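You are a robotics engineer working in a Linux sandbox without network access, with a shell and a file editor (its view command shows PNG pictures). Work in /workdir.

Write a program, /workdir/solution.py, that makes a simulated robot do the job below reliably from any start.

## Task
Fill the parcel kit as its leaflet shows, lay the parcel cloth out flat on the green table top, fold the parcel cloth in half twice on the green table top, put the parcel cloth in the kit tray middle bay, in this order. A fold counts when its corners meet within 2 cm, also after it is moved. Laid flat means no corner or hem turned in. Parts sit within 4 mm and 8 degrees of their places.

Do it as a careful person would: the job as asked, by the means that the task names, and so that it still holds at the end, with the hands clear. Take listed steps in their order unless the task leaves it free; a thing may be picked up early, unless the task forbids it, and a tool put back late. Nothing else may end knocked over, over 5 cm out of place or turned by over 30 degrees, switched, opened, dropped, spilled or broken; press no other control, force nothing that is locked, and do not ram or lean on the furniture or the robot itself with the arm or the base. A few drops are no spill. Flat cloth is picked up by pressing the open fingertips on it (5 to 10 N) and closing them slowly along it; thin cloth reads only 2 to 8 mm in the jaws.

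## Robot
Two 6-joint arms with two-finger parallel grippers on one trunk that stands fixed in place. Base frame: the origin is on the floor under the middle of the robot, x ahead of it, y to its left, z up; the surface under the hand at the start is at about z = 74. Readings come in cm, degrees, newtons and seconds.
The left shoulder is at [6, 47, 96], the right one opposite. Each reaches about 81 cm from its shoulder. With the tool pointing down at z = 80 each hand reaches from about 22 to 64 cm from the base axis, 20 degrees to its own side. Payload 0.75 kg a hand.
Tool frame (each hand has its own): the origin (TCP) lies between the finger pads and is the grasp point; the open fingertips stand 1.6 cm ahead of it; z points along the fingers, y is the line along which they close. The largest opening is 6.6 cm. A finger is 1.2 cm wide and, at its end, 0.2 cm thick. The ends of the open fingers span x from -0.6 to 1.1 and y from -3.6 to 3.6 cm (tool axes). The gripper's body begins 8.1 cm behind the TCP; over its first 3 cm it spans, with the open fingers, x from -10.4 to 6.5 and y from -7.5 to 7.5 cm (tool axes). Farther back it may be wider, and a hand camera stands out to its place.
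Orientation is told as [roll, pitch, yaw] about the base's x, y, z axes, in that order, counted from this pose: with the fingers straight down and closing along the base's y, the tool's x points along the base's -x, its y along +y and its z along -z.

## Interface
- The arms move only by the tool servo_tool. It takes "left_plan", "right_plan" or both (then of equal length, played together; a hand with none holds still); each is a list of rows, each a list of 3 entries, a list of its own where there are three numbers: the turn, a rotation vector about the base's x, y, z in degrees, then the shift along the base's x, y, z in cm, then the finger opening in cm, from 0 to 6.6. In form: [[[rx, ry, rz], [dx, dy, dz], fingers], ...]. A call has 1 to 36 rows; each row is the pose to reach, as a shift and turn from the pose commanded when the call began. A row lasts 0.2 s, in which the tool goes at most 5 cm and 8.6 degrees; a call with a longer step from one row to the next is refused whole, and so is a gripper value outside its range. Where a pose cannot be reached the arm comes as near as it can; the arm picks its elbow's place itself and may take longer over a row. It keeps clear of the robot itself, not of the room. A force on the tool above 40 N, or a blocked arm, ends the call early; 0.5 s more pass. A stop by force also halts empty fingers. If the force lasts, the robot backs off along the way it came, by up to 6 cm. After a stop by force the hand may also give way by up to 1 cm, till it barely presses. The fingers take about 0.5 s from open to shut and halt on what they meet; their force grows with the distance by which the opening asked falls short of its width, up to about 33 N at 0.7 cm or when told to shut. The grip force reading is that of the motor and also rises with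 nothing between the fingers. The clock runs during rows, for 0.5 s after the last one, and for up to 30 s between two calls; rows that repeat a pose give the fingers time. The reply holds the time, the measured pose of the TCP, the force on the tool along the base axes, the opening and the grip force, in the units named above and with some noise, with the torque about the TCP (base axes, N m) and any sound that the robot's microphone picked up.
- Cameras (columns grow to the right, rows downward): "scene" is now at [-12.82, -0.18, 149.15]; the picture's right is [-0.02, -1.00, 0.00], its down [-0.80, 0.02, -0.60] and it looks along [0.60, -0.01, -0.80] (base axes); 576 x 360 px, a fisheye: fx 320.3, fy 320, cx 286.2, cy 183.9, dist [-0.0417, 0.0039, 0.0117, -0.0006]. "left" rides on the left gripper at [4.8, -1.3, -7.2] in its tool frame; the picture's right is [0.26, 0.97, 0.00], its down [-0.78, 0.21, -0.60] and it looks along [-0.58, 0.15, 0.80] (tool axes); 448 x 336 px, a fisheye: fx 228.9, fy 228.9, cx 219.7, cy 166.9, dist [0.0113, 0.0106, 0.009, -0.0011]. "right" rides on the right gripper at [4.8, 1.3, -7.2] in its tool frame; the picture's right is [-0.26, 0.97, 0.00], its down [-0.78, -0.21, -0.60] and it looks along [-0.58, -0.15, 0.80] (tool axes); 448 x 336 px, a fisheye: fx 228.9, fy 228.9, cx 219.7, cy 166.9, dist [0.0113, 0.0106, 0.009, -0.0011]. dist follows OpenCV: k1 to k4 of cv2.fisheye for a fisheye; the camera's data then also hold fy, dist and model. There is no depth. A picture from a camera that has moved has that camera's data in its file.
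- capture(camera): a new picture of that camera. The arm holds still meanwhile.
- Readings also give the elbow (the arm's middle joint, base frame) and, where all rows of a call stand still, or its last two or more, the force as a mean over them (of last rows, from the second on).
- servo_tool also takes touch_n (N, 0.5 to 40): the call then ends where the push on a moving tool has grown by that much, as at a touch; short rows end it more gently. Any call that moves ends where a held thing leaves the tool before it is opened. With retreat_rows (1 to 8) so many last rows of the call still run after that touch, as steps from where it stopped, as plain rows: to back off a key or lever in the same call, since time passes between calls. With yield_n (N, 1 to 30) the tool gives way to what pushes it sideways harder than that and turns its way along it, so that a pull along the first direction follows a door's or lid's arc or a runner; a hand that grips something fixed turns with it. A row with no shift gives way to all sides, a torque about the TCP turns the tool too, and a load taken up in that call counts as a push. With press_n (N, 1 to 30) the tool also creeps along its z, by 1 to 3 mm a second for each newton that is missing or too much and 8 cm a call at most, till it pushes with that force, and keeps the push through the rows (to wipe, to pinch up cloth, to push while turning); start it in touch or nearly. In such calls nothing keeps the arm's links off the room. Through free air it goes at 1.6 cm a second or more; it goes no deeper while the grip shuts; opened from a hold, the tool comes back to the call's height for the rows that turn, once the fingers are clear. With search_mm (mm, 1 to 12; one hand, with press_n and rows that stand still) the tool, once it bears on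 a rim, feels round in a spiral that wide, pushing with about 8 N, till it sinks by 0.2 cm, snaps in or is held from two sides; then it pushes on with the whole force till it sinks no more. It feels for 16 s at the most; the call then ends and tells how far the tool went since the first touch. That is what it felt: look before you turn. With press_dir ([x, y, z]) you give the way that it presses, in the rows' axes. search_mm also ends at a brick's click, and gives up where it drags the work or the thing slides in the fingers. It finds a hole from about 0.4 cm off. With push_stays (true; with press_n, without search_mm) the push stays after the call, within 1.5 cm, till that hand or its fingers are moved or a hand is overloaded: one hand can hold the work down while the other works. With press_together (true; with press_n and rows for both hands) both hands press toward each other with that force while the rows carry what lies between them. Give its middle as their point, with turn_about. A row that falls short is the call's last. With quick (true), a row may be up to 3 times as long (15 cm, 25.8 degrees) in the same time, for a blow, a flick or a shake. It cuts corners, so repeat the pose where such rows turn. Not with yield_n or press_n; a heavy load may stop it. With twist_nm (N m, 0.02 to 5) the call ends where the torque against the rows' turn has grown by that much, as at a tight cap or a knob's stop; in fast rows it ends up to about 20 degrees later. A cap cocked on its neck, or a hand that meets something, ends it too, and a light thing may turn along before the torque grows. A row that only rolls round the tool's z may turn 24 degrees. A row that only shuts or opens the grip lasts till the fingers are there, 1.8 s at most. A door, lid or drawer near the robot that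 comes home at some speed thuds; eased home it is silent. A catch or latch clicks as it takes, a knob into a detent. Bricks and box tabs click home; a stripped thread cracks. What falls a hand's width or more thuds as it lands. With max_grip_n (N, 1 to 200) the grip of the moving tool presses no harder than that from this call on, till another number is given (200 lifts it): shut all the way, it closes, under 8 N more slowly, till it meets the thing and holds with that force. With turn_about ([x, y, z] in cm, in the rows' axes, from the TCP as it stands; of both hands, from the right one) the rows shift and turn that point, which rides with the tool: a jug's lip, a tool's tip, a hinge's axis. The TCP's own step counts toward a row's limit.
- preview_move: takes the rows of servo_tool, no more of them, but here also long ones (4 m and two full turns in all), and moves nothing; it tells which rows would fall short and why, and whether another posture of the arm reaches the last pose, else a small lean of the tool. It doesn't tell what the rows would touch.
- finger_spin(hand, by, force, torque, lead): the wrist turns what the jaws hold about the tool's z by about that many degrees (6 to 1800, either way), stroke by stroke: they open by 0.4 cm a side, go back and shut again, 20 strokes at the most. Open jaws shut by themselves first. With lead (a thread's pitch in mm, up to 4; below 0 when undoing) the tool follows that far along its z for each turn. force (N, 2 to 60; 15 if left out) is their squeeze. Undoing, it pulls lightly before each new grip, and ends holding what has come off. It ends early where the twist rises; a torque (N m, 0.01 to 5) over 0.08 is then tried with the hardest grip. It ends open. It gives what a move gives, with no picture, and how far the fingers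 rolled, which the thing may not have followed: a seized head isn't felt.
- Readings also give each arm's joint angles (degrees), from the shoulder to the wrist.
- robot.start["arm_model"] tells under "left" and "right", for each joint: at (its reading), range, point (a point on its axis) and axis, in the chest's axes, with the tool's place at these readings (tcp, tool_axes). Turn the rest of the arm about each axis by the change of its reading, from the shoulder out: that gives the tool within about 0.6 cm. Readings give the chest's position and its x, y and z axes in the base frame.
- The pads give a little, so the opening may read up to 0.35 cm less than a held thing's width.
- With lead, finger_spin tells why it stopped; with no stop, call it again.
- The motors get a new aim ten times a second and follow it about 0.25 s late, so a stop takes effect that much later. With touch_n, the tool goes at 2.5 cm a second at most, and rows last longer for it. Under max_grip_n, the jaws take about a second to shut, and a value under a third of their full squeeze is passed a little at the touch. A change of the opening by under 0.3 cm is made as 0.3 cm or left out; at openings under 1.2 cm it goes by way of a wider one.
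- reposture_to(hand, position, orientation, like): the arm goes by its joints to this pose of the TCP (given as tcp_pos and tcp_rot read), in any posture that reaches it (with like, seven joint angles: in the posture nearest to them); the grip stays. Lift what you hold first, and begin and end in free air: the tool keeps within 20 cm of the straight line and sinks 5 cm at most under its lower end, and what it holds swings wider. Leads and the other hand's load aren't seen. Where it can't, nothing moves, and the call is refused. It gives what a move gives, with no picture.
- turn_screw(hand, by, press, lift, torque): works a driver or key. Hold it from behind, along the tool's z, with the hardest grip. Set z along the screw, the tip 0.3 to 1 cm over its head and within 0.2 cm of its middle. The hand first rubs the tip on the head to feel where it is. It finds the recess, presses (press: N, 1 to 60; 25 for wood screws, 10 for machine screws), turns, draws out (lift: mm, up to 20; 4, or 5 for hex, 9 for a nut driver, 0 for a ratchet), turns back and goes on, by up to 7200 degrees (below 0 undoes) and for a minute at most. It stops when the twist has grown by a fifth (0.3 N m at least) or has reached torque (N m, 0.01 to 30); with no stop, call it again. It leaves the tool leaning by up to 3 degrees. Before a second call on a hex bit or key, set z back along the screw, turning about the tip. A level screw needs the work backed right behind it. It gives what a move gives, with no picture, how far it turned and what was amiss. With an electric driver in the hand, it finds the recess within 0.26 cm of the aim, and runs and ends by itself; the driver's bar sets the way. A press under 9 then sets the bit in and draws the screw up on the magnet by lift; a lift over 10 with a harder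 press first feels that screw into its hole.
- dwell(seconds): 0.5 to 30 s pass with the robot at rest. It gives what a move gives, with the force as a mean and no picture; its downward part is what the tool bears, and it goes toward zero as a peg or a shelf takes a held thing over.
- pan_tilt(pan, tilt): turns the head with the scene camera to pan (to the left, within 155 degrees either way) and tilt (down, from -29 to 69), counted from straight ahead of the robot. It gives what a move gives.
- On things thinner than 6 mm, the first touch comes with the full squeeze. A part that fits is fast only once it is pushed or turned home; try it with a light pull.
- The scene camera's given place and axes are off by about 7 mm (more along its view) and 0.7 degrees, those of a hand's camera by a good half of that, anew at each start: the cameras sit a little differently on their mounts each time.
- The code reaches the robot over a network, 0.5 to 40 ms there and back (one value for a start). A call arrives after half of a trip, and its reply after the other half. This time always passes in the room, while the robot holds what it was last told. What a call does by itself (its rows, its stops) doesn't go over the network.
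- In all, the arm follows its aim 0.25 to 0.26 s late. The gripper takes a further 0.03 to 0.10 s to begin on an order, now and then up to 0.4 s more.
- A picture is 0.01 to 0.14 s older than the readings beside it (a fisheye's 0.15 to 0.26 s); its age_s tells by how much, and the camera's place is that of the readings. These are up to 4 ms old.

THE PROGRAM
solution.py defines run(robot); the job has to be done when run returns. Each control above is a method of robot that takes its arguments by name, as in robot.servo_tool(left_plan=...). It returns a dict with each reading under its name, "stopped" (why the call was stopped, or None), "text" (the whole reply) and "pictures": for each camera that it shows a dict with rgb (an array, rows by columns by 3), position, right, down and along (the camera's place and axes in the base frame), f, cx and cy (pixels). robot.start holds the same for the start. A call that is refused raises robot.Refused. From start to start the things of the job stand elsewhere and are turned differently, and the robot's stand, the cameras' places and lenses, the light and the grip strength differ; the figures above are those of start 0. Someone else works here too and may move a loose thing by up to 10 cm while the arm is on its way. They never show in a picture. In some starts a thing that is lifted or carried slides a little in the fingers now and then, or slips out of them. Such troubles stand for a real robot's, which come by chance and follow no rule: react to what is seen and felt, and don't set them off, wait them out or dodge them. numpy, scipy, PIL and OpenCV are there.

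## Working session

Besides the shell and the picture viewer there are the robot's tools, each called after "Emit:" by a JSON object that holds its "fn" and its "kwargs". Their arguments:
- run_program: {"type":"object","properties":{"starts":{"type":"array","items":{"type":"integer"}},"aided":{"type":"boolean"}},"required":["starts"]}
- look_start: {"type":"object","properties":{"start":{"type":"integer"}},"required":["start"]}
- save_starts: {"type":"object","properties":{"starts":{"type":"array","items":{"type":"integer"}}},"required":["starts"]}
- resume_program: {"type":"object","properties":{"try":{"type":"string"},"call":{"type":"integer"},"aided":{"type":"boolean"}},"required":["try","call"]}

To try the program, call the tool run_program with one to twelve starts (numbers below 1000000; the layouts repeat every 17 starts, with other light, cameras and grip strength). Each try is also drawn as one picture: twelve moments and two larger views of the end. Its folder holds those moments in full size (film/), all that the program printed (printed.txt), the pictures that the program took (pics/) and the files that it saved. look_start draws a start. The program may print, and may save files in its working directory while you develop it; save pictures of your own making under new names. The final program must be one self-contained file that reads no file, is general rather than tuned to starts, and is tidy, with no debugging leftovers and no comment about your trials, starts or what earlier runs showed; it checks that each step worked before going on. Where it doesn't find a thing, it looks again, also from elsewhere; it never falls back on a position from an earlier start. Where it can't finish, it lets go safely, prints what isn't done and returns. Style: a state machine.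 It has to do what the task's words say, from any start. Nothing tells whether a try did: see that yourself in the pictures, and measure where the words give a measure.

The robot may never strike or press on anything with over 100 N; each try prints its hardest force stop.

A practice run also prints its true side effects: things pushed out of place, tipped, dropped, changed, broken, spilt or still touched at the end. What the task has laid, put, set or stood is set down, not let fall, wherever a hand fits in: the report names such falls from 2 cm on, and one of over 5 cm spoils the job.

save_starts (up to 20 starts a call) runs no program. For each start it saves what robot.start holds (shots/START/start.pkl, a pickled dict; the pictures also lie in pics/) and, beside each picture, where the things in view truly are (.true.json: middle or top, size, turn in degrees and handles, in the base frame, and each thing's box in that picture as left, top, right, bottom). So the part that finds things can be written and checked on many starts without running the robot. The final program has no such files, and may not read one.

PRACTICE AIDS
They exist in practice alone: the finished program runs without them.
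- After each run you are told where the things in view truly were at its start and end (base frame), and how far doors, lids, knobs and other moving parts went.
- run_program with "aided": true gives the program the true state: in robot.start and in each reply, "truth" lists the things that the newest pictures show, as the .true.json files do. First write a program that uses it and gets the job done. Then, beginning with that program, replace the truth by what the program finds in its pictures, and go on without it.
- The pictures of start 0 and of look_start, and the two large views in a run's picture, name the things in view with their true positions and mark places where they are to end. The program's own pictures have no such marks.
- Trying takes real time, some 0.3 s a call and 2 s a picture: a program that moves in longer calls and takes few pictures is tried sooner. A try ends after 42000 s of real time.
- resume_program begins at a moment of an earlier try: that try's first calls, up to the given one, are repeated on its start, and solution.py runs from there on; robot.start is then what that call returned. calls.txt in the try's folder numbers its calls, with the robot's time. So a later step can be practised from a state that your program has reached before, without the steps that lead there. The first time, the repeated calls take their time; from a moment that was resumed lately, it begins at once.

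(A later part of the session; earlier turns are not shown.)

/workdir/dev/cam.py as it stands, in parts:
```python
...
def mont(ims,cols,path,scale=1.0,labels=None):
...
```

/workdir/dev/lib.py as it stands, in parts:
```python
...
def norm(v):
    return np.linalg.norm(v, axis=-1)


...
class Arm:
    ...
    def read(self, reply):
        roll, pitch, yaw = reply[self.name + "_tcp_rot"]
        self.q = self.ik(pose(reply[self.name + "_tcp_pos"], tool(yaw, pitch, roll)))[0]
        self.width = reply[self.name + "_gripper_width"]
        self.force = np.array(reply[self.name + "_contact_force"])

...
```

View /workdir/pics/a.png

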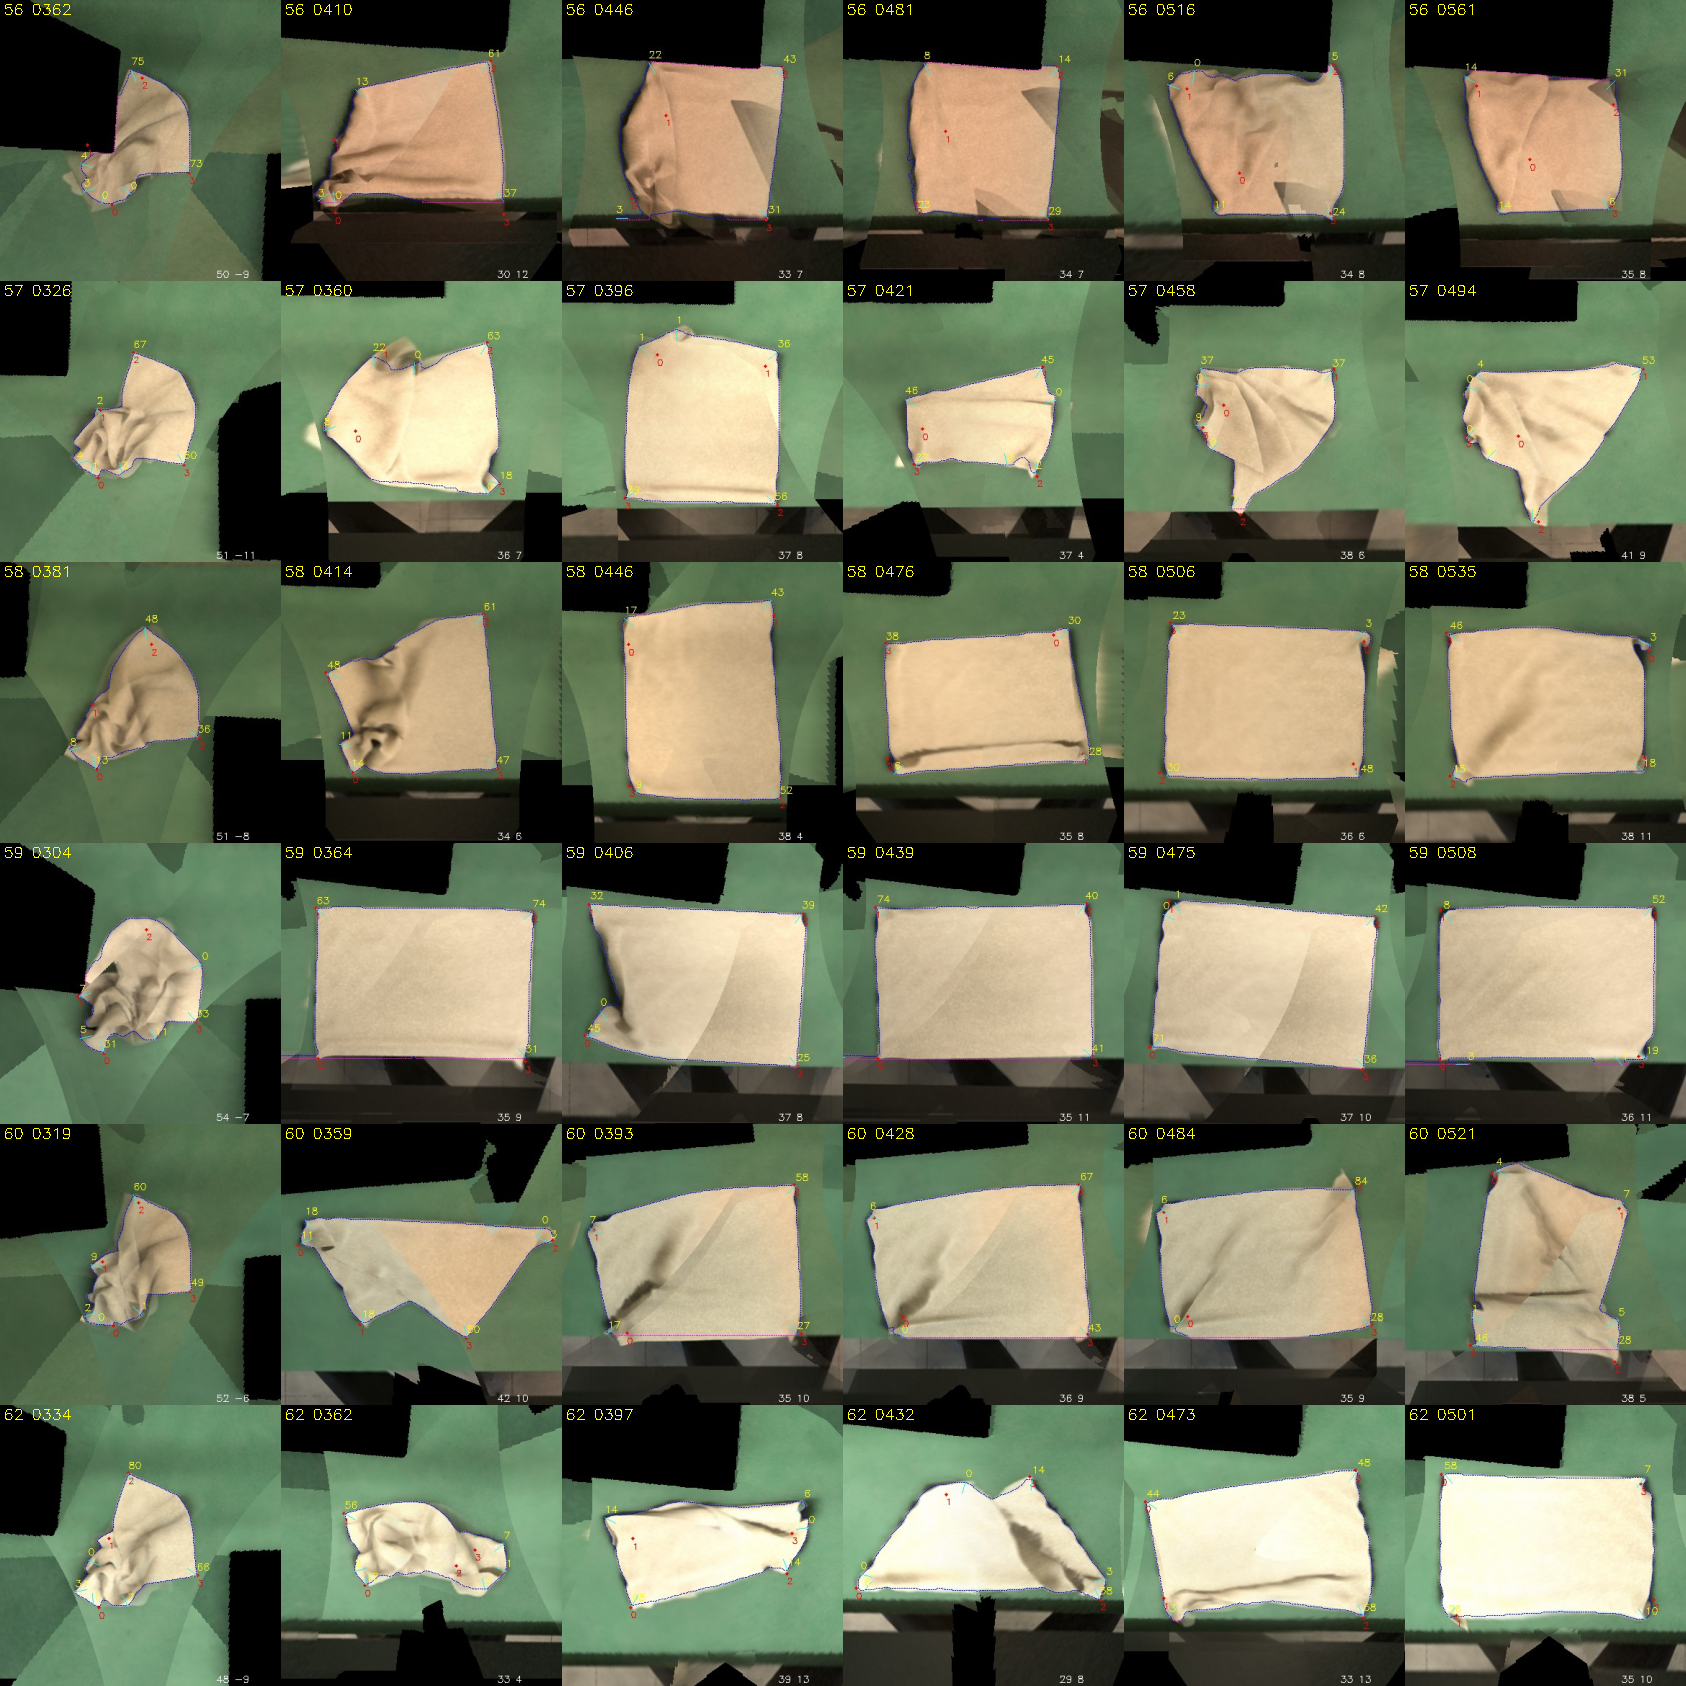

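```bash
cd /workdir && awk '/STATE inspect/{f=1} f' runs/016_start51/log.txt | grep -v "widths\|did \|TEXT" | cut -c1-250 | sed -n 1,48p
```

```text
[330 644] STATE inspect CHECKPOINT 330 24.67 -45.45 644.20
[332 647] slab kit tray 53 0.18 P(33.57 -32.94 76.81|x 0.1|z 0.001 -0.006 1.000)
[337 653] TRUE look ((35.38 17.91 74.20) (46.60 14.78 74.10) (60.87 4.38 74.10) (41.84 -6.05 74.10)) open 0.33 top 79.10 d01 11.6 d32 21.7 d03 24.8 d12 17.7 max 28.9
[337 653] shape [23.1  25.57 23.39 26.06] area 0.33 0.50 depths -0.55 10.62 tips (0.88 7.64 17.96 1.25) sure 1.00
[337 653] STATE spread CHECKPOINT 337 51.19 -9.71 652.70
[337 653] pair 0.29 1.29 1.00 ((left [35.49 17.77] -26.74 0.41) (right [41.93 -6.27] 55.27 0.52))
[341 660] gone 2.84
[342 662] learn: outlier right [ 0.    0.42 -0.89  0.2   0.67 -0.17]
[344 665] pressed (([ 0.11 -0.08  0.21] [ 2.7 -1.5 12.4] -0.03 -0.42) ([-0.05 -0.05  0.04] [-0.5  0.4 11. ] 0.01 -4.08))
[345 674] stroked (([0.25 0.18 0.2 ] [-0.7  1.  14.5] 0.27) ([0.1  0.02 0.07] [-4.8 -5.2  8.1] 0.19))
[346 675] lifted 0 ((left 4.20 0.26) (right 4.20 0.18))
[348 675] TRUE pinched ((35.68 17.81 77.40) (47.10 14.79 74.10) (60.38 3.28 74.10) (42.64 -6.24 76.80)) open 0.32 top 79.40 d01 12.3 d32 20.3 d03 25.0 d12 17.6 max 28.8
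[360 694] lay 36.75 1.00 19.20 26.10 0 0 (P(22.53 27.58 75.67|x 164.1|z -0.510 0.145 -0.848) P(22.53 -8.98 75.67|x -164.3|z -0.510 -0.143 -0.848))
[365 704] TRUE landing ((20.22 27.31 78.10) (36.61 29.12 74.10) (47.26 -8.31 74.10) (20.06 -9.29 77.50)) open 0.72 top 78.10 d01 17.0 d32 27.4 d03 36.6 d12 38.9 max 44.9
[367 707] pressed (([-0.24 -0.35  0.09] [-3.7 -1.  11.4] -0.35 30.27) ([-0.25  0.34  0.02] [0.  5.2 5.9] 0.35 29.74))
[368 710] stroked (([ 0.1  -0.08 -0.01] [ 2.4 -4.4 -2.7] 4.58) ([0.18 0.06 0.03] [5.6 7.6 1. ] 4.59))
[370 714] STATE inspect CHECKPOINT 370 21.60 -10.40 713.70
[380 725] TRUE look ((18.81 28.30 74.90) (36.61 29.02 74.10) (47.17 -9.31 74.10) (17.68 -12.21 74.20)) open 0.83 top 76.90 d01 17.8 d32 29.6 d03 40.5 d12 39.8 max 47.1
[380 725] shape [29.77 40.84 27.37 41.91] area 0.85 0.98 depths -0.55 6.03 tips (1.11 0.93 2.79 6.89) sure 0.71
[380 725] STATE spread CHECKPOINT 380 18.93 -10.44 725.20
[380 725] pair 0.54 0.68 -1.00 ((left [36.46 30.87] -106.92 0.18) (right [47.12 -8.56] 141.43 0.33))
[384 734] gone 0.56
[387 739] pressed (([ 0.08 -0.05  0.2 ] [-1.1  0.2 14.5] -0.05 -3.95) ([-0.05 -0.01  0.07] [-6.2 -5.8 11.2] 0.16 -0.12))
[388 752] stroked (([ 0.04 -0.23  0.2 ] [-0.3  0.5 13.7] 0.77) ([-0.05  0.13  0.08] [-3.6 -3.4 10.6] 0.22))
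[389 753] lifted 0 ((left 4.20 0.19) (right 4.20 0.22))
[391 753] TRUE pinched ((18.22 27.59 75.50) (36.71 29.32 74.40) (47.06 -9.21 76.60) (19.39 -12.40 74.20)) open 0.76 top 76.90 d01 18.6 d32 28.0 d03 40.0 d12 40.0 max 46.8
[395 761] lay 37.70 -1.00 19.20 26.10 0 0 (P(45.48 28.80 75.60|x -135.7|z 0.000 0.000 -1.000) P(45.12 -8.90 75.60|x -44.4|z 0.000 0.000 -1.000))
[400 770] TRUE landing ((20.19 31.91 74.70) (45.21 28.18 74.10) (46.48 -11.12 75.70) (17.96 -9.11 74.20)) open 0.88 top 76.20 d01 25.3 d32 28.6 d03 41.1 d12 39.3 max 50.4
[403 775] pressed (([ 0.15 -0.28  0.46] [ 2.3 -2.   7.2] -0.48 -0.15) ([-0.19  0.3   0.06] [0.2 0.6 8.2] -0.12 -0.05))
[404 778] stroked (([-0.24 -0.35 -0.02] [-7.   0.7  6.4] 4.58) ([-0.34  0.56  0.05] [1.4 3.5 7.6] 4.54))
[406 782] STATE inspect CHECKPOINT 406 47.28 -10.37 781.90
[416 793] TRUE look ((22.39 32.02 74.80) (48.12 27.19 74.10) (47.58 -11.91 74.60) (18.36 -8.41 74.20)) open 0.96 top 75.80 d01 26.2 d32 29.4 d03 40.6 d12 39.1 max 50.6
[416 793] shape [30.41 42.3  28.04 42.05] area 1.01 1.02 depths -0.85 0.99 tips (0.94 0.95 0.81 0.95) sure 0.96
[416 793] STATE spread CHECKPOINT 416 22.19 -10.96 792.60
[416 793] pair -0.73 0.75 -1.00 ((left [49.83 28.95] -144.30 0.11) (right [ 47.5  -12.05] 131.24 0.53))
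[419 802] gone 0.12
[422 807] pressed (([ 0.09 -0.03  0.2 ] [ 0.3 -1.3 13.1] -0.17 -8.03) ([0.08 0.05 0.06] [-4.3 -4.  10.2] -0.16 -0.02))
[423 822] stroked (([ 0.19 -0.08  0.2 ] [-1.5  2.2 12.5] 0.16) ([-0.01  0.14  0.03] [ 2.7  2.1 13. ] 0.26))
[424 823] lifted 0 ((left 4.20 0.16) (right 4.20 0.24))
[426 823] TRUE pinched ((24.49 32.34 74.80) (47.23 26.39 75.60) (47.39 -12.41 76.60) (19.56 -8.20 74.20)) open 0.88 top 77.30 d01 23.5 d32 28.2 d03 40.8 d12 38.8 max 50.3
[431 832] lay 39.75 -1.00 19.20 26.10 0 0 (P(45.48 30.84 75.60|x -136.0|z 0.000 0.000 -1.000) P(45.12 -8.90 75.60|x -44.3|z 0.000 0.000 -1.000))
[436 842] TRUE landing ((19.89 32.31 74.70) (43.51 28.66 74.50) (46.58 -10.82 75.70) (18.06 -8.71 74.20)) open 0.89 top 76.40 d01 23.9 d32 28.6 d03 41.1 d12 39.6 max 50.7
[438 845] pressed (([ 0.04 -0.4   0.26] [-4.4  0.  10.6] -0.48 -0.13) ([-0.18  0.38  0.05] [0.3 1.8 8.8] -0.30 -0.03))
[439 848] stroked (([-0.03 -0.51  0.23] [-4.4 -1.  10.1] 4.62) ([-0.44  0.57 -0.09] [-4.4 -1.5  4.4] 4.58))
[441 852] STATE inspect CHECKPOINT 441 47.60 -10.28 851.50
[451 861] TRUE look ((19.88 33.11 74.80) (47.10 30.29 74.10) (47.86 -8.81 75.10) (18.95 -7.30 74.20)) open 0.98 top 75.20 d01 27.4 d32 29.0 d03 40.4 d12 39.1 max 50.4
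[451 861] shape [29.66 42.37 29.54 41.99] area 1.03 1.03 depths -0.80 0.40 tips (1.38 0.59 29.15 0.95) sure 1.00
[451 861] STATE spread CHECKPOINT 451 22.10 -9.51 861.40
```

```bash
cd /workdir && cat > dev/rounds.py <<'E'
# table of spread rounds: rounds.py run starts
import sys,re,numpy as np
def nums(s): return [float(x) for x in re.findall(r'-?\d+\.?\d*',s)]
for s in eval(sys.argv[2]):
    C=None;row='';print('==',s)
    try: lines=open(f'/workdir/runs/{sys.argv[1]}_start{s}/log.txt').read().split('\n')
    except: continue
    for l in lines:
        if '] ' not in l: continue
        n=l[1:].split()[0]; b=l.split('] ',1)[1]
        if b.startswith('TRUE look'):
            C=np.array(nums(b)[:12]).reshape(4,3); d=lambda i,j: np.linalg.norm(C[i]-C[j])
            print(row,'-> [%s] open %.2f  03 %.0f 12 %.0f 01 %.0f 32 %.0f z %s'%(n,nums(b)[12],d(0,3),d(1,2),d(0,1),d(3,2),' '.join('%.1f'%(z-74.1) for z in C[:,2])),'minx %.1f'%C[:,0].min()); row=''
        elif b.startswith('pair'):
            v=nums(b); pair=''
            for k in (3,7):
                p=np.array(v[k:k+2]); dd=np.linalg.norm(C[:,:2]-p,axis=1); pair+=' c%d@%.1f/%02.0f'%(dd.argmin(),dd.min(),100*v[k+3])
        elif b.startswith('gone'): row+=pair if 'pair' in dir() else ''; pair=''
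        elif b.startswith('lifted'): row+=' w'+'/'.join('%.2f'%w for w in nums(b)[2::2])
        elif b.startswith('lay '): v=nums(b); row+=' span %.1f s%+d len %.0f'%(v[0],v[1],v[3])
        elif b.startswith('fetch'): row+=' FETCH'
        elif b.startswith('fold plan'): row+=' FOLD'
        elif b.startswith('RETRY') and C is not None: row+=' !'+b[6:50]
E
python3 dev/rounds.py 016 "[51,52,53,55,56,57,58,59,60,62]"
```

```text
== 51
 -> [337] open 0.33  03 25 12 18 01 12 32 22 z 0.1 0.0 0.0 0.0 minx 35.4
 c0@0.2/41 c3@0.2/52 w0.26/0.18 span 36.8 s+1 len 26 -> [380] open 0.83  03 41 12 40 01 18 32 30 z 0.8 0.0 0.0 0.1 minx 17.7
 c1@1.9/18 c2@0.8/33 w0.19/0.22 span 37.7 s-1 len 26 -> [416] open 0.96  03 41 12 39 01 26 32 29 z 0.7 0.0 0.5 0.1 minx 18.4
 c1@2.5/11 c2@0.2/53 w0.16/0.24 span 39.8 s-1 len 26 -> [451] open 0.98  03 40 12 39 01 27 32 29 z 0.7 0.0 1.0 0.1 minx 18.9
 c0@1.0/33 c3@0.3/26 w0.19/0.19 span 36.1 s+1 len 26 -> [484] open 0.96  03 38 12 40 01 27 32 29 z 1.2 0.0 0.6 0.0 minx 21.0
 c1@1.5/02 c2@0.1/53 w0.00/0.22 w0.21 span 36.1 s-1 len 26 -> [528] open 0.98  03 41 12 40 01 28 32 29 z 0.6 0.0 0.7 0.5 minx 18.6
 FOLD w0.22/0.22 -> [585] open 0.51  03 41 12 38 01 1 32 4 z 0.5 1.6 2.7 0.1 minx 21.2
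 FETCH c1@13.7/78 c3@13.4/47 w0.22 -> [604] open 0.17  03 17 12 17 01 5 32 4 z 0.0 0.9 0.2 0.0 minx 26.3
 c3@12.8/15 c0@2.6/24 w0.35/0.24 span 13.1 s+1 len 22 !the hands cannot carry the cloth that way -> [630] open 0.20  03 7 12 13 01 6 32 8 z 0.0 0.1 0.6 0.0 minx 31.0
 c1@10.6/13 c2@6.1/11 w0.24/0.22 span 17.4 s+1 len 22 !a move was stopped: the arm fell short -> [660] open 0.25  03 26 12 12 01 6 32 11 z 0.0 0.0 0.0 0.1 minx 31.0
== 52
 -> [352] open 0.29  03 14 12 14 01 13 32 22 z 0.0 0.0 0.0 0.0 minx 40.6
 c0@5.6/05 c3@0.2/53 w0.26/0.18 span 35.3 s+1 len 26 -> [398] open 0.87  03 39 12 40 01 22 32 30 z -7.0 0.0 0.0 -0.4 minx 19.8
 c0@3.5/24 c3@2.2/38 w0.26/0.22 span 39.5 s+1 len 26 -> [433] open 0.83  03 39 12 39 01 14 32 28 z 0.0 0.0 0.0 -0.1 minx 21.3
 c1@1.6/08 c2@0.2/64 w0.22/0.22 span 35.8 s-1 len 26 -> [464] open 0.98  03 41 12 41 01 28 32 30 z 0.7 0.0 0.5 0.0 minx 22.6
 c0@0.3/40 c3@0.2/59 w0.22/0.18 span 34.9 s+1 len 26 -> [492] open 0.95  03 39 12 40 01 24 32 29 z 0.8 0.9 0.6 0.0 minx 23.5
 c0@0.2/35 c3@1.3/12 w0.18/0.30 span 36.0 s+1 len 26 -> [523] open 0.97  03 39 12 41 01 27 32 30 z 0.5 0.0 0.9 0.1 minx 22.8
 FETCH c1@1.6/04 c2@0.6/52 w0.22 -> [543] open 0.21  03 3 12 10 01 15 32 4 z 0.0 0.0 0.4 1.6 minx 32.4
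== 53
 -> [338] open 0.31  03 19 12 16 01 15 32 19 z 0.0 0.0 0.0 0.2 minx 37.6
 c0@0.5/07 c3@0.2/73 w0.30/0.00 w0.23 span 20.9 s+1 len 25 -> [386] open 0.57  03 26 12 20 01 25 32 29 z 0.6 0.3 0.0 0.0 minx 17.0
 c1@5.8/30 c2@0.1/49 w0.25/0.20 span 21.3 s-1 len 30 -> [418] open 0.55  03 21 12 20 01 25 32 27 z 0.6 0.1 1.0 0.0 minx 20.6
 c3@0.2/46 c2@1.0/16 w0.20/0.23 span 25.3 s+1 len 27 -> [457] open 0.75  03 17 12 35 01 29 32 29 z 0.0 0.4 0.1 0.0 minx 15.4
 c0@11.7/22 c1@2.9/03 w0.33/0.28 span 29.8 s-1 len 27 -> [496] open 0.69  03 12 12 33 01 28 32 21 z 0.1 0.5 0.2 0.5 minx 14.4
 c0@11.5/11 c1@4.2/06 w0.40/0.33 span 24.1 s-1 len 33 !a move was stopped: the arm fell short -> [523] open 0.28  03 8 12 8 01 23 32 17 z 1.3 0.0 0.0 0.0 minx 25.8
 FETCH c3@4.4/15 c2@4.9/08 w0.25 -> [542] open 0.14  03 5 12 6 01 3 32 7 z 1.3 2.0 0.8 0.0 minx 35.5
== 55
 -> [302] open 0.32  03 17 12 18 01 12 32 24 z 0.0 0.0 0.0 0.1 minx 43.6
 FETCH w0.87 -> [321] open 0.43  03 25 12 24 01 9 32 28 z 0.2 0.0 0.0 0.1 minx 26.1
 c1@4.3/27 c3@0.2/61 w0.94/0.00 w0.27 span 41.5 s+1 len 23 -> [374] open 0.56  03 36 12 32 01 25 32 25 z 0.0 0.0 0.0 0.0 minx 23.3
 !no free way for the right arm -> [389] open 0.56  03 36 12 32 01 25 32 25 z 0.0 0.0 0.0 0.0 minx 23.3
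 c1@4.9/40 c2@0.2/40 w0.26/0.25 span 29.3 s-1 len 22 -> [427] open 0.65  03 29 12 33 01 19 32 29 z 0.0 1.9 0.0 0.0 minx 20.9
 c3@0.9/42 c2@0.5/48 w0.20/0.22 span 25.0 s+1 len 34 -> [466] open 0.79  03 32 12 36 01 27 32 29 z 1.4 1.5 0.0 0.0 minx 21.7
== 56
 -> [362] open 0.27  03 16 12 17 01 12 32 20 z 0.0 1.7 0.0 0.0 minx 37.4
 c0@5.8/03 c3@0.3/73 w0.29/0.23 span 35.5 s+1 len 26 -> [410] open 0.64  03 32 12 34 01 14 32 30 z 0.5 0.0 0.0 0.0 minx 15.9
 c1@10.5/13 c2@0.5/61 w0.20/0.23 span 23.2 s-1 len 31 -> [446] open 0.67  03 27 12 24 01 18 32 30 z 3.6 0.0 0.3 0.0 minx 18.1
 c1@10.6/23 c2@0.1/43 w0.32/0.20 span 21.8 s-1 len 31 -> [481] open 0.66  03 25 12 25 01 15 32 29 z 0.1 0.5 0.3 0.0 minx 18.4
 c0@1.8/23 c3@0.2/30 w0.23/0.26 span 20.9 s+1 len 26 -> [516] open 0.65  03 19 12 28 01 19 32 29 z 0.0 0.3 0.6 0.0 minx 20.2
 c0@9.2/11 c3@1.4/24 w0.20/0.09 w0.20 span 18.9 s+1 len 22 -> [561] open 0.59  03 18 12 26 01 17 32 19 z 0.0 0.3 0.0 0.0 minx 22.8
 FETCH c1@3.1/15 c2@4.6/31 w0.23 -> [580] open 0.23  03 9 12 3 01 14 32 6 z 0.0 0.0 1.9 0.4 minx 26.7
== 57
 -> [326] open 0.30  03 17 12 13 01 13 32 24 z 0.0 0.1 0.0 0.0 minx 40.7
 c0@4.9/04 c3@0.2/60 w0.19/0.22 span 24.5 s+1 len 24 -> [360] open 0.60  03 30 12 20 01 17 32 27 z 0.0 3.5 0.0 0.1 minx 24.1
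 c3@0.1/18 c2@0.2/64 w0.22/0.22 span 27.5 s+1 len 32 -> [396] open 0.74  03 28 12 27 01 21 32 29 z 0.0 0.0 0.0 0.0 minx 21.4
 c3@0.4/39 c2@0.5/56 w0.24/0.24 !a move was stopped: the arm fell short -> [421] open 0.36  03 7 12 21 01 26 32 24 z 0.0 0.0 0.0 0.0 minx 26.8
 c0@6.6/46 c1@0.2/45 w0.46/0.19 span 22.6 s-1 len 22 -> [458] open 0.42  03 6 12 33 01 22 32 18 z 0.1 0.9 -0.1 0.0 minx 20.2
 c0@8.3/38 c1@0.6/38 w0.36/0.24 span 29.3 s-1 len 25 -> [494] open 0.49  03 10 12 36 01 27 32 22 z 0.0 0.0 1.1 0.0 minx 21.6
 FETCH c3@12.6/04 c1@0.2/54 w0.24 -> [514] open 0.21  03 21 12 20 01 1 32 11 z 0.0 0.2 0.0 0.0 minx 29.5
== 58
 -> [381] open 0.32  03 21 12 16 01 12 32 20 z 0.0 0.3 0.0 0.0 minx 37.7
 c0@0.2/13 c3@0.3/36 w0.36/0.22 span 22.9 s+1 len 24 -> [414] open 0.62  03 28 12 32 01 20 32 30 z 0.0 0.0 0.0 0.1 minx 20.1
 c3@0.1/47 c2@0.2/62 w0.17/0.22 span 26.3 s+1 len 32 -> [446] open 0.86  03 27 12 35 01 29 32 29 z 0.0 0.0 0.3 0.0 minx 20.1
 c2@0.2/53 c1@2.9/44 w0.31/0.41 span 36.0 s+1 len 26 -> [476] open 0.77  03 32 12 38 01 24 32 22 z 0.0 2.5 2.1 0.0 minx 24.0
 c3@0.3/38 c0@3.1/30 w0.20/0.24 span 31.6 s-1 len 28 -> [506] open 0.91  03 37 12 37 01 24 32 29 z 0.0 0.0 0.1 0.1 minx 22.3
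 c2@1.5/31 c1@2.9/49 w0.24/0.17 span 33.8 s+1 len 26 -> [535] open 0.85  03 39 12 38 01 20 32 28 z 0.0 0.0 0.1 0.0 minx 23.4
 FETCH c2@0.6/15 c1@2.8/18 w0.27 -> [554] open 0.27  03 13 12 13 01 13 32 17 z 1.4 0.0 0.0 0.0 minx 27.1
== 59
 -> [304] open 0.34  03 19 12 18 01 12 32 20 z 0.0 0.2 0.0 0.0 minx 41.0
 c0@0.1/32 c3@0.0/33 w0.35/0.00 w0.23 span 36.3 s+1 len 26 !a move was stopped: stopped in row 2 (left h -> [364] open 0.96  03 40 12 42 01 29 32 29 z 0.5 0.0 0.0 0.8 minx 20.3
 c1@0.2/63 c2@0.1/74 w0.00/0.23 w0.20 span 38.2 s-1 len 26 -> [406] open 0.92  03 41 12 41 01 25 32 29 z 0.0 0.0 0.6 0.0 minx 21.2
 c1@0.3/33 c2@0.1/39 w0.20/0.23 span 37.0 s-1 len 26 -> [439] open 0.98  03 41 12 41 01 29 32 29 z 0.4 0.0 0.5 0.0 minx 21.1
 c1@0.3/74 c2@0.3/41 w0.20/0.23 span 37.2 s-1 len 26 -> [475] open 0.98  03 41 12 40 01 28 32 29 z 0.4 2.3 0.5 0.0 minx 20.8
 c0@0.5/71 c3@0.4/36 w0.23/0.23 span 36.9 s+1 len 26 -> [508] open 0.98  03 38 12 41 01 29 32 29 z 0.6 1.4 0.4 0.0 minx 21.8
 FETCH c1@0.8/08 c2@0.1/52 w0.23 -> [528] open 0.19  03 15 12 4 01 18 32 4 z 0.4 0.0 3.3 2.3 minx 24.3
== 60
 -> [319] open 0.28  03 16 12 13 01 12 32 20 z 0.0 0.0 0.0 0.0 minx 39.9
 c0@5.8/03 c2@1.8/60 w0.31/0.25 span 42.4 s-1 len 23 -> [359] open 0.56  03 37 12 41 01 19 32 25 z 0.7 0.7 0.3 0.2 minx 27.6
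 c0@5.1/18 c3@0.1/51 w0.38/0.22 span 32.5 s+1 len 26 -> [393] open 0.87  03 34 12 39 01 21 32 29 z 0.0 0.0 0.0 1.0 minx 21.7
 c0@3.8/18 c3@0.8/28 w0.68/0.23 span 35.8 s+1 len 26 -> [428] open 0.91  03 36 12 40 01 20 32 29 z 0.0 0.0 0.0 0.0 minx 22.1
 c3@0.3/43 c2@0.2/68 w0.07/0.22 w0.00 w0.00 w0.00 !a pinch caught no cloth -> [484] open 0.87  03 35 12 38 01 20 32 28 z 0.0 0.0 2.1 0.1 minx 23.9
 c3@0.1/28 c2@1.8/84 w0.95/0.22 span 23.2 s+1 len 34 -> [521] open 0.71  03 33 12 30 01 25 32 28 z 0.0 0.0 1.2 0.2 minx 19.2
 FETCH c3@1.1/47 c2@2.6/29 w0.23 -> [540] open 0.20  03 11 12 11 01 12 32 10 z 0.0 1.1 0.0 0.1 minx 26.0
== 62
 -> [334] open 0.31  03 20 12 13 01 14 32 24 z 0.0 0.0 0.0 0.0 minx 36.1
 c0@5.5/31 c2@0.1/81 w0.21/0.23 span 20.5 s-1 len 27 !a move was stopped: the arm fell short -> [362] open 0.31  03 22 12 24 01 14 32 6 z 0.0 0.0 3.2 0.0 minx 25.3
 c1@0.2/57 c3@5.7/08 w0.16/0.37 span 38.5 s-1 len 26 -> [397] open 0.48  03 34 12 30 01 13 32 8 z 0.4 0.0 0.2 0.1 minx 27.4
 c0@0.4/68 c2@0.7/14 w0.25/0.28 span 42.4 s+1 len 23 -> [432] open 0.58  03 40 12 36 01 25 32 27 z 0.2 0.2 0.0 0.0 minx 18.6
 c1@3.7/01 c2@0.1/38 w0.00/0.23 w0.21 span 33.5 s+1 len 26 -> [473] open 0.80  03 41 12 39 01 19 32 28 z 0.0 0.2 0.0 0.0 minx 18.7
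 c0@0.3/44 c3@0.4/48 w0.25/0.21 span 36.8 s-1 len 26 -> [501] open 0.89  03 38 12 38 01 27 32 22 z 0.0 1.7 0.5 0.0 minx 21.5
 FETCH c0@0.6/58 c3@1.4/07 w0.23 -> [520] open 0.21  03 2 12 9 01 15 32 6 z 0.0 0.0 0.5 2.1 minx 26.0
```

```bash
cd /workdir && cat > dev/hangs.py <<'E'
import sys,glob,re; sys.path.insert(0,'/workdir/dev')
from cam import *
ims=[];names=[]
for s in eval(sys.argv[2]):
    d=f'/workdir/runs/{sys.argv[1]}_start{s}'
    for l in open(d+'/log.txt'):
        if '] hang' in l:
            n=int(l[1:].split()[0]); f=glob.glob(d+'/dbg/%04d_v-scene.jpg'%n)
            if f: ims.append(cv2.resize(np.array(Image.open(f[0]).convert('RGB'))[40:300,150:430],None,fx=1.1,fy=1.1)); names.append('%d %d %s'%(s,n,l.split('hang')[1].strip()))
mont(ims,6,'/workdir/pics/a.png',1,names)
E
python3 dev/hangs.py 016 "[53,55,56,57,58,60,62]"
```

```text
(no output)
```

View /workdir/pics/a.png

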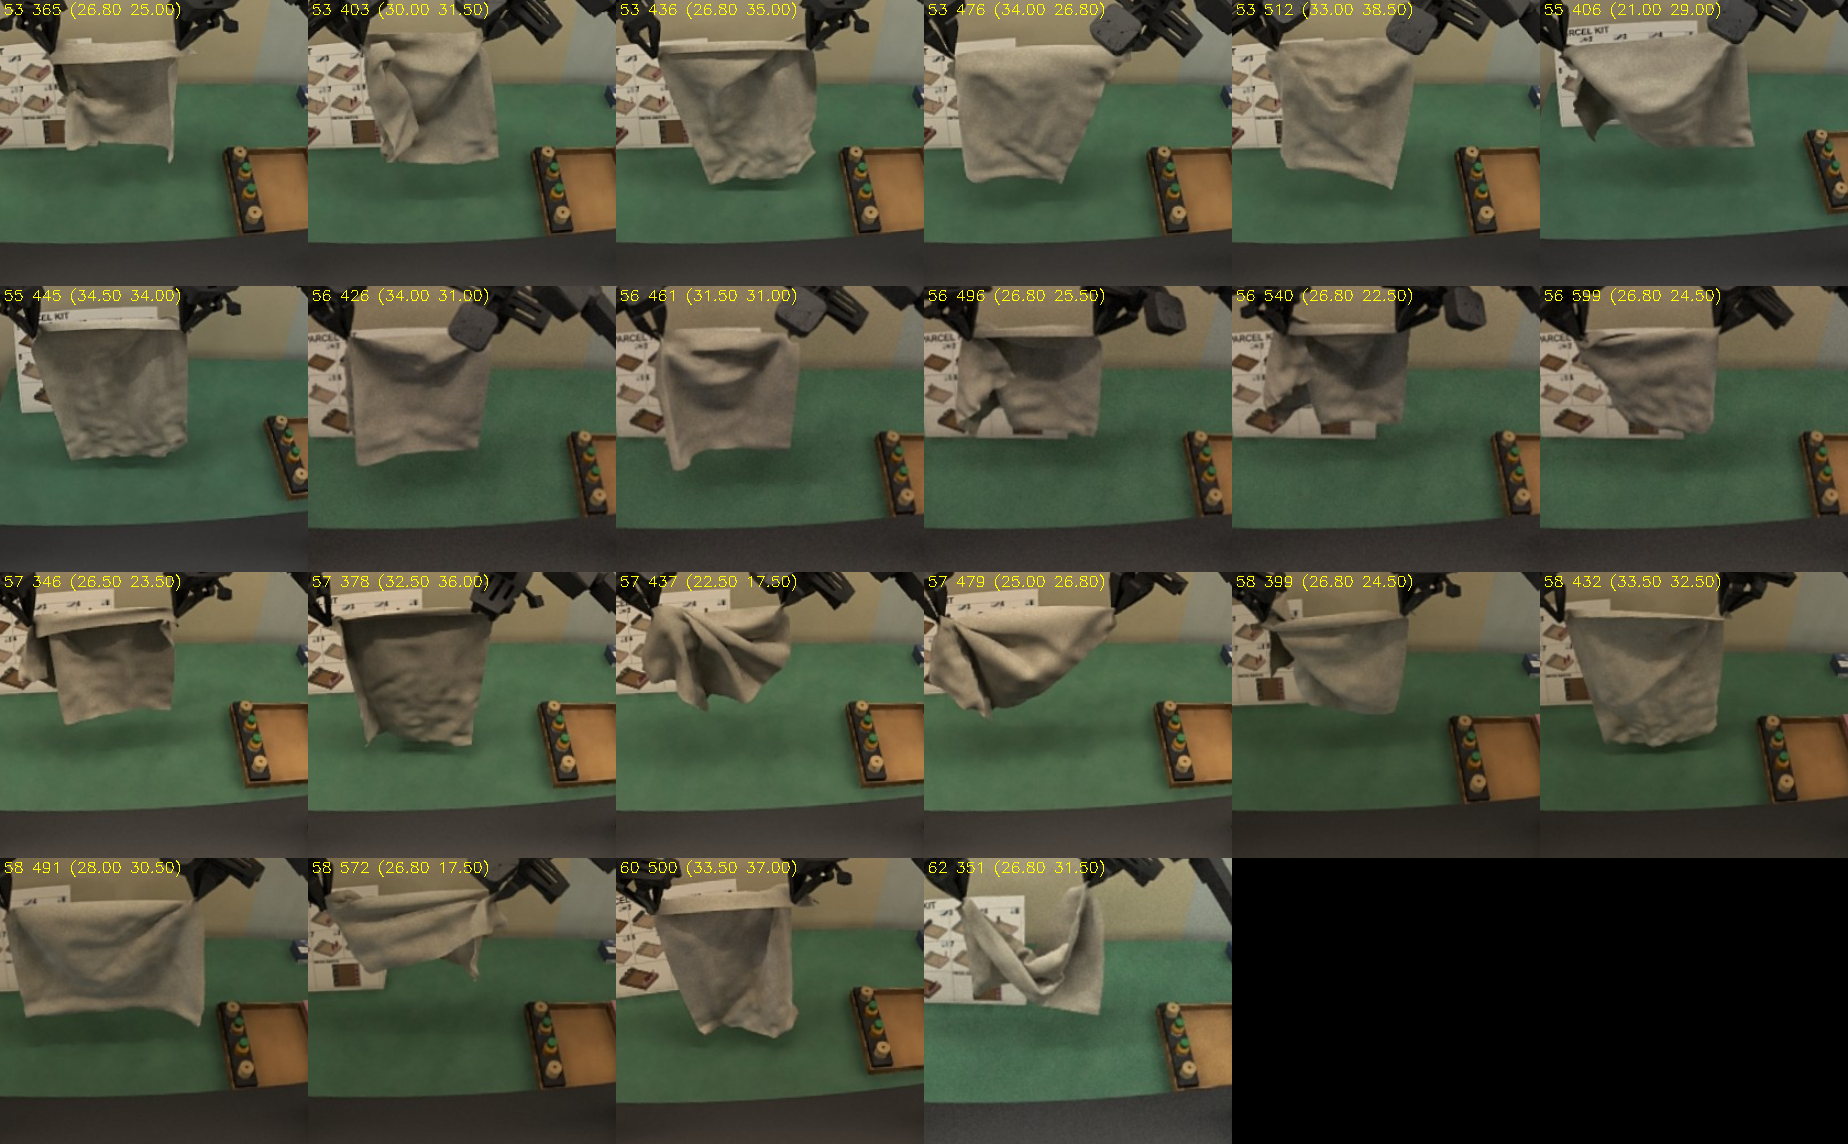

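```bash
cd /workdir && awk '/STATE fold/{f=1} f' runs/016_start51/log.txt | grep -v "widths\|did \|TEXT" | cut -c1-230 | sed -n 1,50p; ls runs/016_start51/dbg | awk '$1>="0529" && $1<="0586"' | tr '\n' ' '
```

```text
[528 1002] STATE fold CHECKPOINT 528 47.01 -10.19 1001.70
[528 1002] fold way ((49.60 28.30) (47.90 -11.40)) (45 45) [29.5  10.64] 1.38
[528 1002] fold plan (45 45) [29.5  10.64] ((P(45.70 24.40 75.60|x 132.5|z 0.000 0.000 -1.000) P(44.34 -7.13 75.60|x -137.5|z 0.000 0.000 -1.000)) (P(33.23 26.42 76.36|x 45.0|z 0.000 0.000 -1.000) P(33.23 -5.14 76.36|x -45.0|z 0.0
[531 1007] gone 0.00
[531 1007] hover tip [49.6  28.32] None
[531 1007] hover tip [ 47.9  -11.37] [ 48.34 -11.28  74.  ]
[531 1007] TRUE before fold ((20.89 31.51 74.70) (48.71 29.00 74.10) (47.88 -11.21 74.80) (18.56 -9.10 74.60)) open 0.98 top 75.40 d01 27.9 d32 29.4 d03 40.7 d12 40.2 max 50.5
[532 1009] learn: outlier right [ 0.09  0.29 -0.68 -0.17  0.66  0.28]
[534 1012] pressed (([ 0.08 -0.08  0.23] [ 2.1 -0.3 15.2] 0.05 -0.35) ([0.02 0.01 0.05] [3.2 3.2 9.5] 0.11 -0.45))
[535 1015] stroked (([0.34 0.31 0.28] [ 7.6 -1.2  4.2] 0.24) ([ 0.62 -0.55  0.09] [-0.6 -5.6 10.3] 0.22))
[536 1017] lifted 0 ((left 4.40 0.22) (right 4.40 0.22))
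[538 1017] TRUE pinched ((21.20 30.81 74.70) (45.43 26.38 74.50) (45.16 -7.83 75.90) (19.57 -9.80 74.60)) open 0.93 top 78.00 d01 24.6 d32 25.7 d03 40.6 d12 34.2 max 45.5
[543 1022] corner [29.5  30.51] [27.81 31.78] [27.4  31.99 74.  ]
[543 1022] corner [29.5  -9.22] [26.68 -8.55] [26.81 -8.55 74.  ]
[543 1022] TRUE tail ((27.49 31.76 74.70) (45.22 27.98 83.80) (44.24 -5.33 85.10) (27.16 -8.55 74.60)) open 0.62 top 87.40 d01 20.3 d32 20.3 d03 40.3 d12 33.3 max 42.0
[547 1024] corner [27.4  31.99] [27.57 31.62] [27.36 31.8  74.  ]
[547 1024] corner [26.81 -8.55] [26.67 -7.91] [26.71 -8.2  74.  ]
[547 1024] TRUE tail ((27.49 31.76 74.70) (37.51 29.02 79.10) (36.53 -4.28 80.30) (27.26 -8.55 74.60)) open 0.48 top 82.50 d01 11.3 d32 11.7 d03 40.3 d12 33.3 max 40.3
[547 1024] close ((27.36 31.80) (26.71 -8.20)) (P(30.89 27.79 76.36|x 44.1|z 0.000 0.000 -1.000) P(30.37 -4.31 76.36|x -45.9|z 0.000 0.000 -1.000))
[548 1028] landed ([-0.09 -0.18 -0.04] [-0.13  0.22  0.14])
[551 1028] TRUE landing ((27.79 31.76 74.80) (33.32 27.70 74.30) (30.73 -4.22 74.60) (26.76 -8.25 74.60)) open 0.45 top 76.80 d01 6.9 d32 5.7 d03 40.0 d12 32.0 max 40.0
[555 1035] TRUE opened ((27.79 31.66 74.80) (33.92 27.10 74.30) (31.53 -4.12 75.40) (26.56 -8.15 74.70)) open 0.47 top 76.60 d01 7.7 d32 6.4 d03 39.8 d12 31.3 max 39.8
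[560 1040] TRUE skimmed ((27.21 28.35 74.60) (27.51 28.16 75.90) (22.35 -7.38 77.50) (23.18 -11.67 74.40)) open 0.49 top 77.50 d01 1.3 d32 5.4 d03 40.2 d12 35.9 max 40.2
[560 1040] wipe (left right) (P(30.98 27.69 75.60|x 44.1|z -0.018 0.019 -1.000) P(30.47 -4.21 75.60|x -45.9|z -0.019 -0.018 -1.000))
[563 1046] pressed (([ 0.07 -0.09  0.24] [ 2.9 -1.5 15.7] -1.20 -0.07) ([0.1  0.14 0.2 ] [-0.6  0.4  9. ] 1.24 -0.10))
[564 1051] stroked (([ 0.17 -0.16  0.27] [ 3.9 -3.7  2.5] 6.59) ([0.09 0.   0.2 ] [ 5.5  6.3 -0.6] 6.59))
[569 1055] TRUE wiped ((27.51 28.26 74.60) (27.71 28.06 75.70) (21.26 -9.09 76.90) (23.18 -12.17 74.20)) open 0.51 top 76.90 d01 1.1 d32 4.5 d03 40.7 d12 37.7 max 40.7
[569 1055] wipe (left right) (P(32.31 19.78 75.64|x -90.8|z -0.027 -0.069 -0.997) P(32.06 4.33 75.84|x -91.4|z -0.021 0.276 -0.961))
[574 1070] pressed (([-0.05 -0.04  0.19] [ 0.8 -0.6 14.5] 1.62 4.10) ([-0.18  0.06  0.17] [-1.8 -1.2  9.4] 1.76 -15.92))
[575 1075] stroked (([ 0.3  -0.03  0.18] [ 4.7 -3.   1.9] 6.59) ([ 0.35 -0.16  0.16] [4.6 8.  2.3] 6.59))
[580 1078] TRUE wiped ((28.11 28.16 74.60) (28.22 27.86 75.70) (21.17 -9.39 76.80) (23.28 -12.17 74.20)) open 0.51 top 76.80 d01 1.1 d32 4.4 d03 40.6 d12 37.9 max 40.6
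[580 1078] STATE inspect CHECKPOINT 580 29.84 4.05 1078.50
[580 1078] route: tight -1.87 [2.52 8.73] P(29.47 19.59 82.69|x -90.2|z -0.018 -0.077 -0.997) P(24.08 23.78 99.56|x 180.0|z 0.259 0.000 -0.966)
[585 1086] TRUE look ((28.11 28.16 74.60) (28.22 27.86 75.70) (21.17 -9.39 76.80) (23.28 -12.17 74.20)) open 0.51 top 76.80 d01 1.1 d32 4.4 d03 40.6 d12 37.9 max 40.6
[585 1086] shape [16.01 42.41 15.1  41.72] area 1.06 1.08 depths -1.39 0.72 tips (2.99 0.15 0.96 1.03) sure 1.00
[585 1086] STATE fold CHECKPOINT 585 23.97 -9.72 1086.00
[585 1086] fold way ((18.80 -11.10) (36.60 -15.20)) (0 0) [35.38  6.  ] inf
[585 1086] fold way ((18.80 -11.10) (36.60 -15.20)) (0 0) [35.38  9.  ] inf
[585 1086] fold way ((18.80 -11.10) (36.60 -15.20)) (0 20) [35.38  6.  ] inf
[585 1086] fold way ((18.80 -11.10) (36.60 -15.20)) (20 0) [35.38  6.  ] inf
[585 1086] fold way ((18.80 -11.10) (36.60 -15.20)) (0 20) [35.38  9.  ] inf
[585 1086] fold way ((18.80 -11.10) (36.60 -15.20)) (20 0) [35.38  9.  ] inf
[585 1086] fold way ((18.80 -11.10) (36.60 -15.20)) (20 20) [35.38  6.  ] inf
[585 1086] fold way ((18.80 -11.10) (36.60 -15.20)) (20 20) [35.38  9.  ] inf
[585 1086] STATE spread CHECKPOINT 585 23.97 -9.72 1086.00
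[585 1086] pair -1.90 0.86 -1.00 ((left [41.91 27.31] -139.54 0.78) (right [ 36.49 -14.66] 124.55 0.47))
[585 1086] STATE fetch CHECKPOINT 585 23.97 -9.72 1086.00
[585 1086] fetch right [ 35.18 -12.77  74.  ] [42.48 -3.25 75.  ]
[587 1096] gone 0.16
[590 1100] pressed (([-0.   -0.04  0.05] [ 3.1  3.3 14.2] 0.11 11.94))
0530_v-left.jpg 0531_v-right.jpg 0537_pinched-left.jpg 0538_pinched-right.jpg 0541_v-left.jpg 0542_v-right.jpg 0543_tail0.jpg 0543_tail1.jpg 0543_tail2.jpg 0543_v-scene.jpg 0545_v-left.jpg 0546_v-right.jpg 0547_tail0.jpg 0547_tail1.jpg 0547_tail2.jpg 0547_v-scene.jpg 0549_landing-left.jpg 0550_landing-right.jpg 0551_landing-scene.jpg 0553_opened-left.jpg 0554_opened-right.jpg 0555_opened-scene.jpg 0558_skimmed-left.jpg 0559_skimmed-right.jpg 0560_skimmed-scene.jpg 0567_wiped-left.jpg 0568_wiped-right.jpg 0569_wiped-scene.jpg 0578_wiped-left.jpg 0579_wiped-right.jpg 0580_wiped-scene.jpg 0583_v-left.jpg 0584_v-right.jpg 0585_top.jpg 0585_v-scene.jpg 
```

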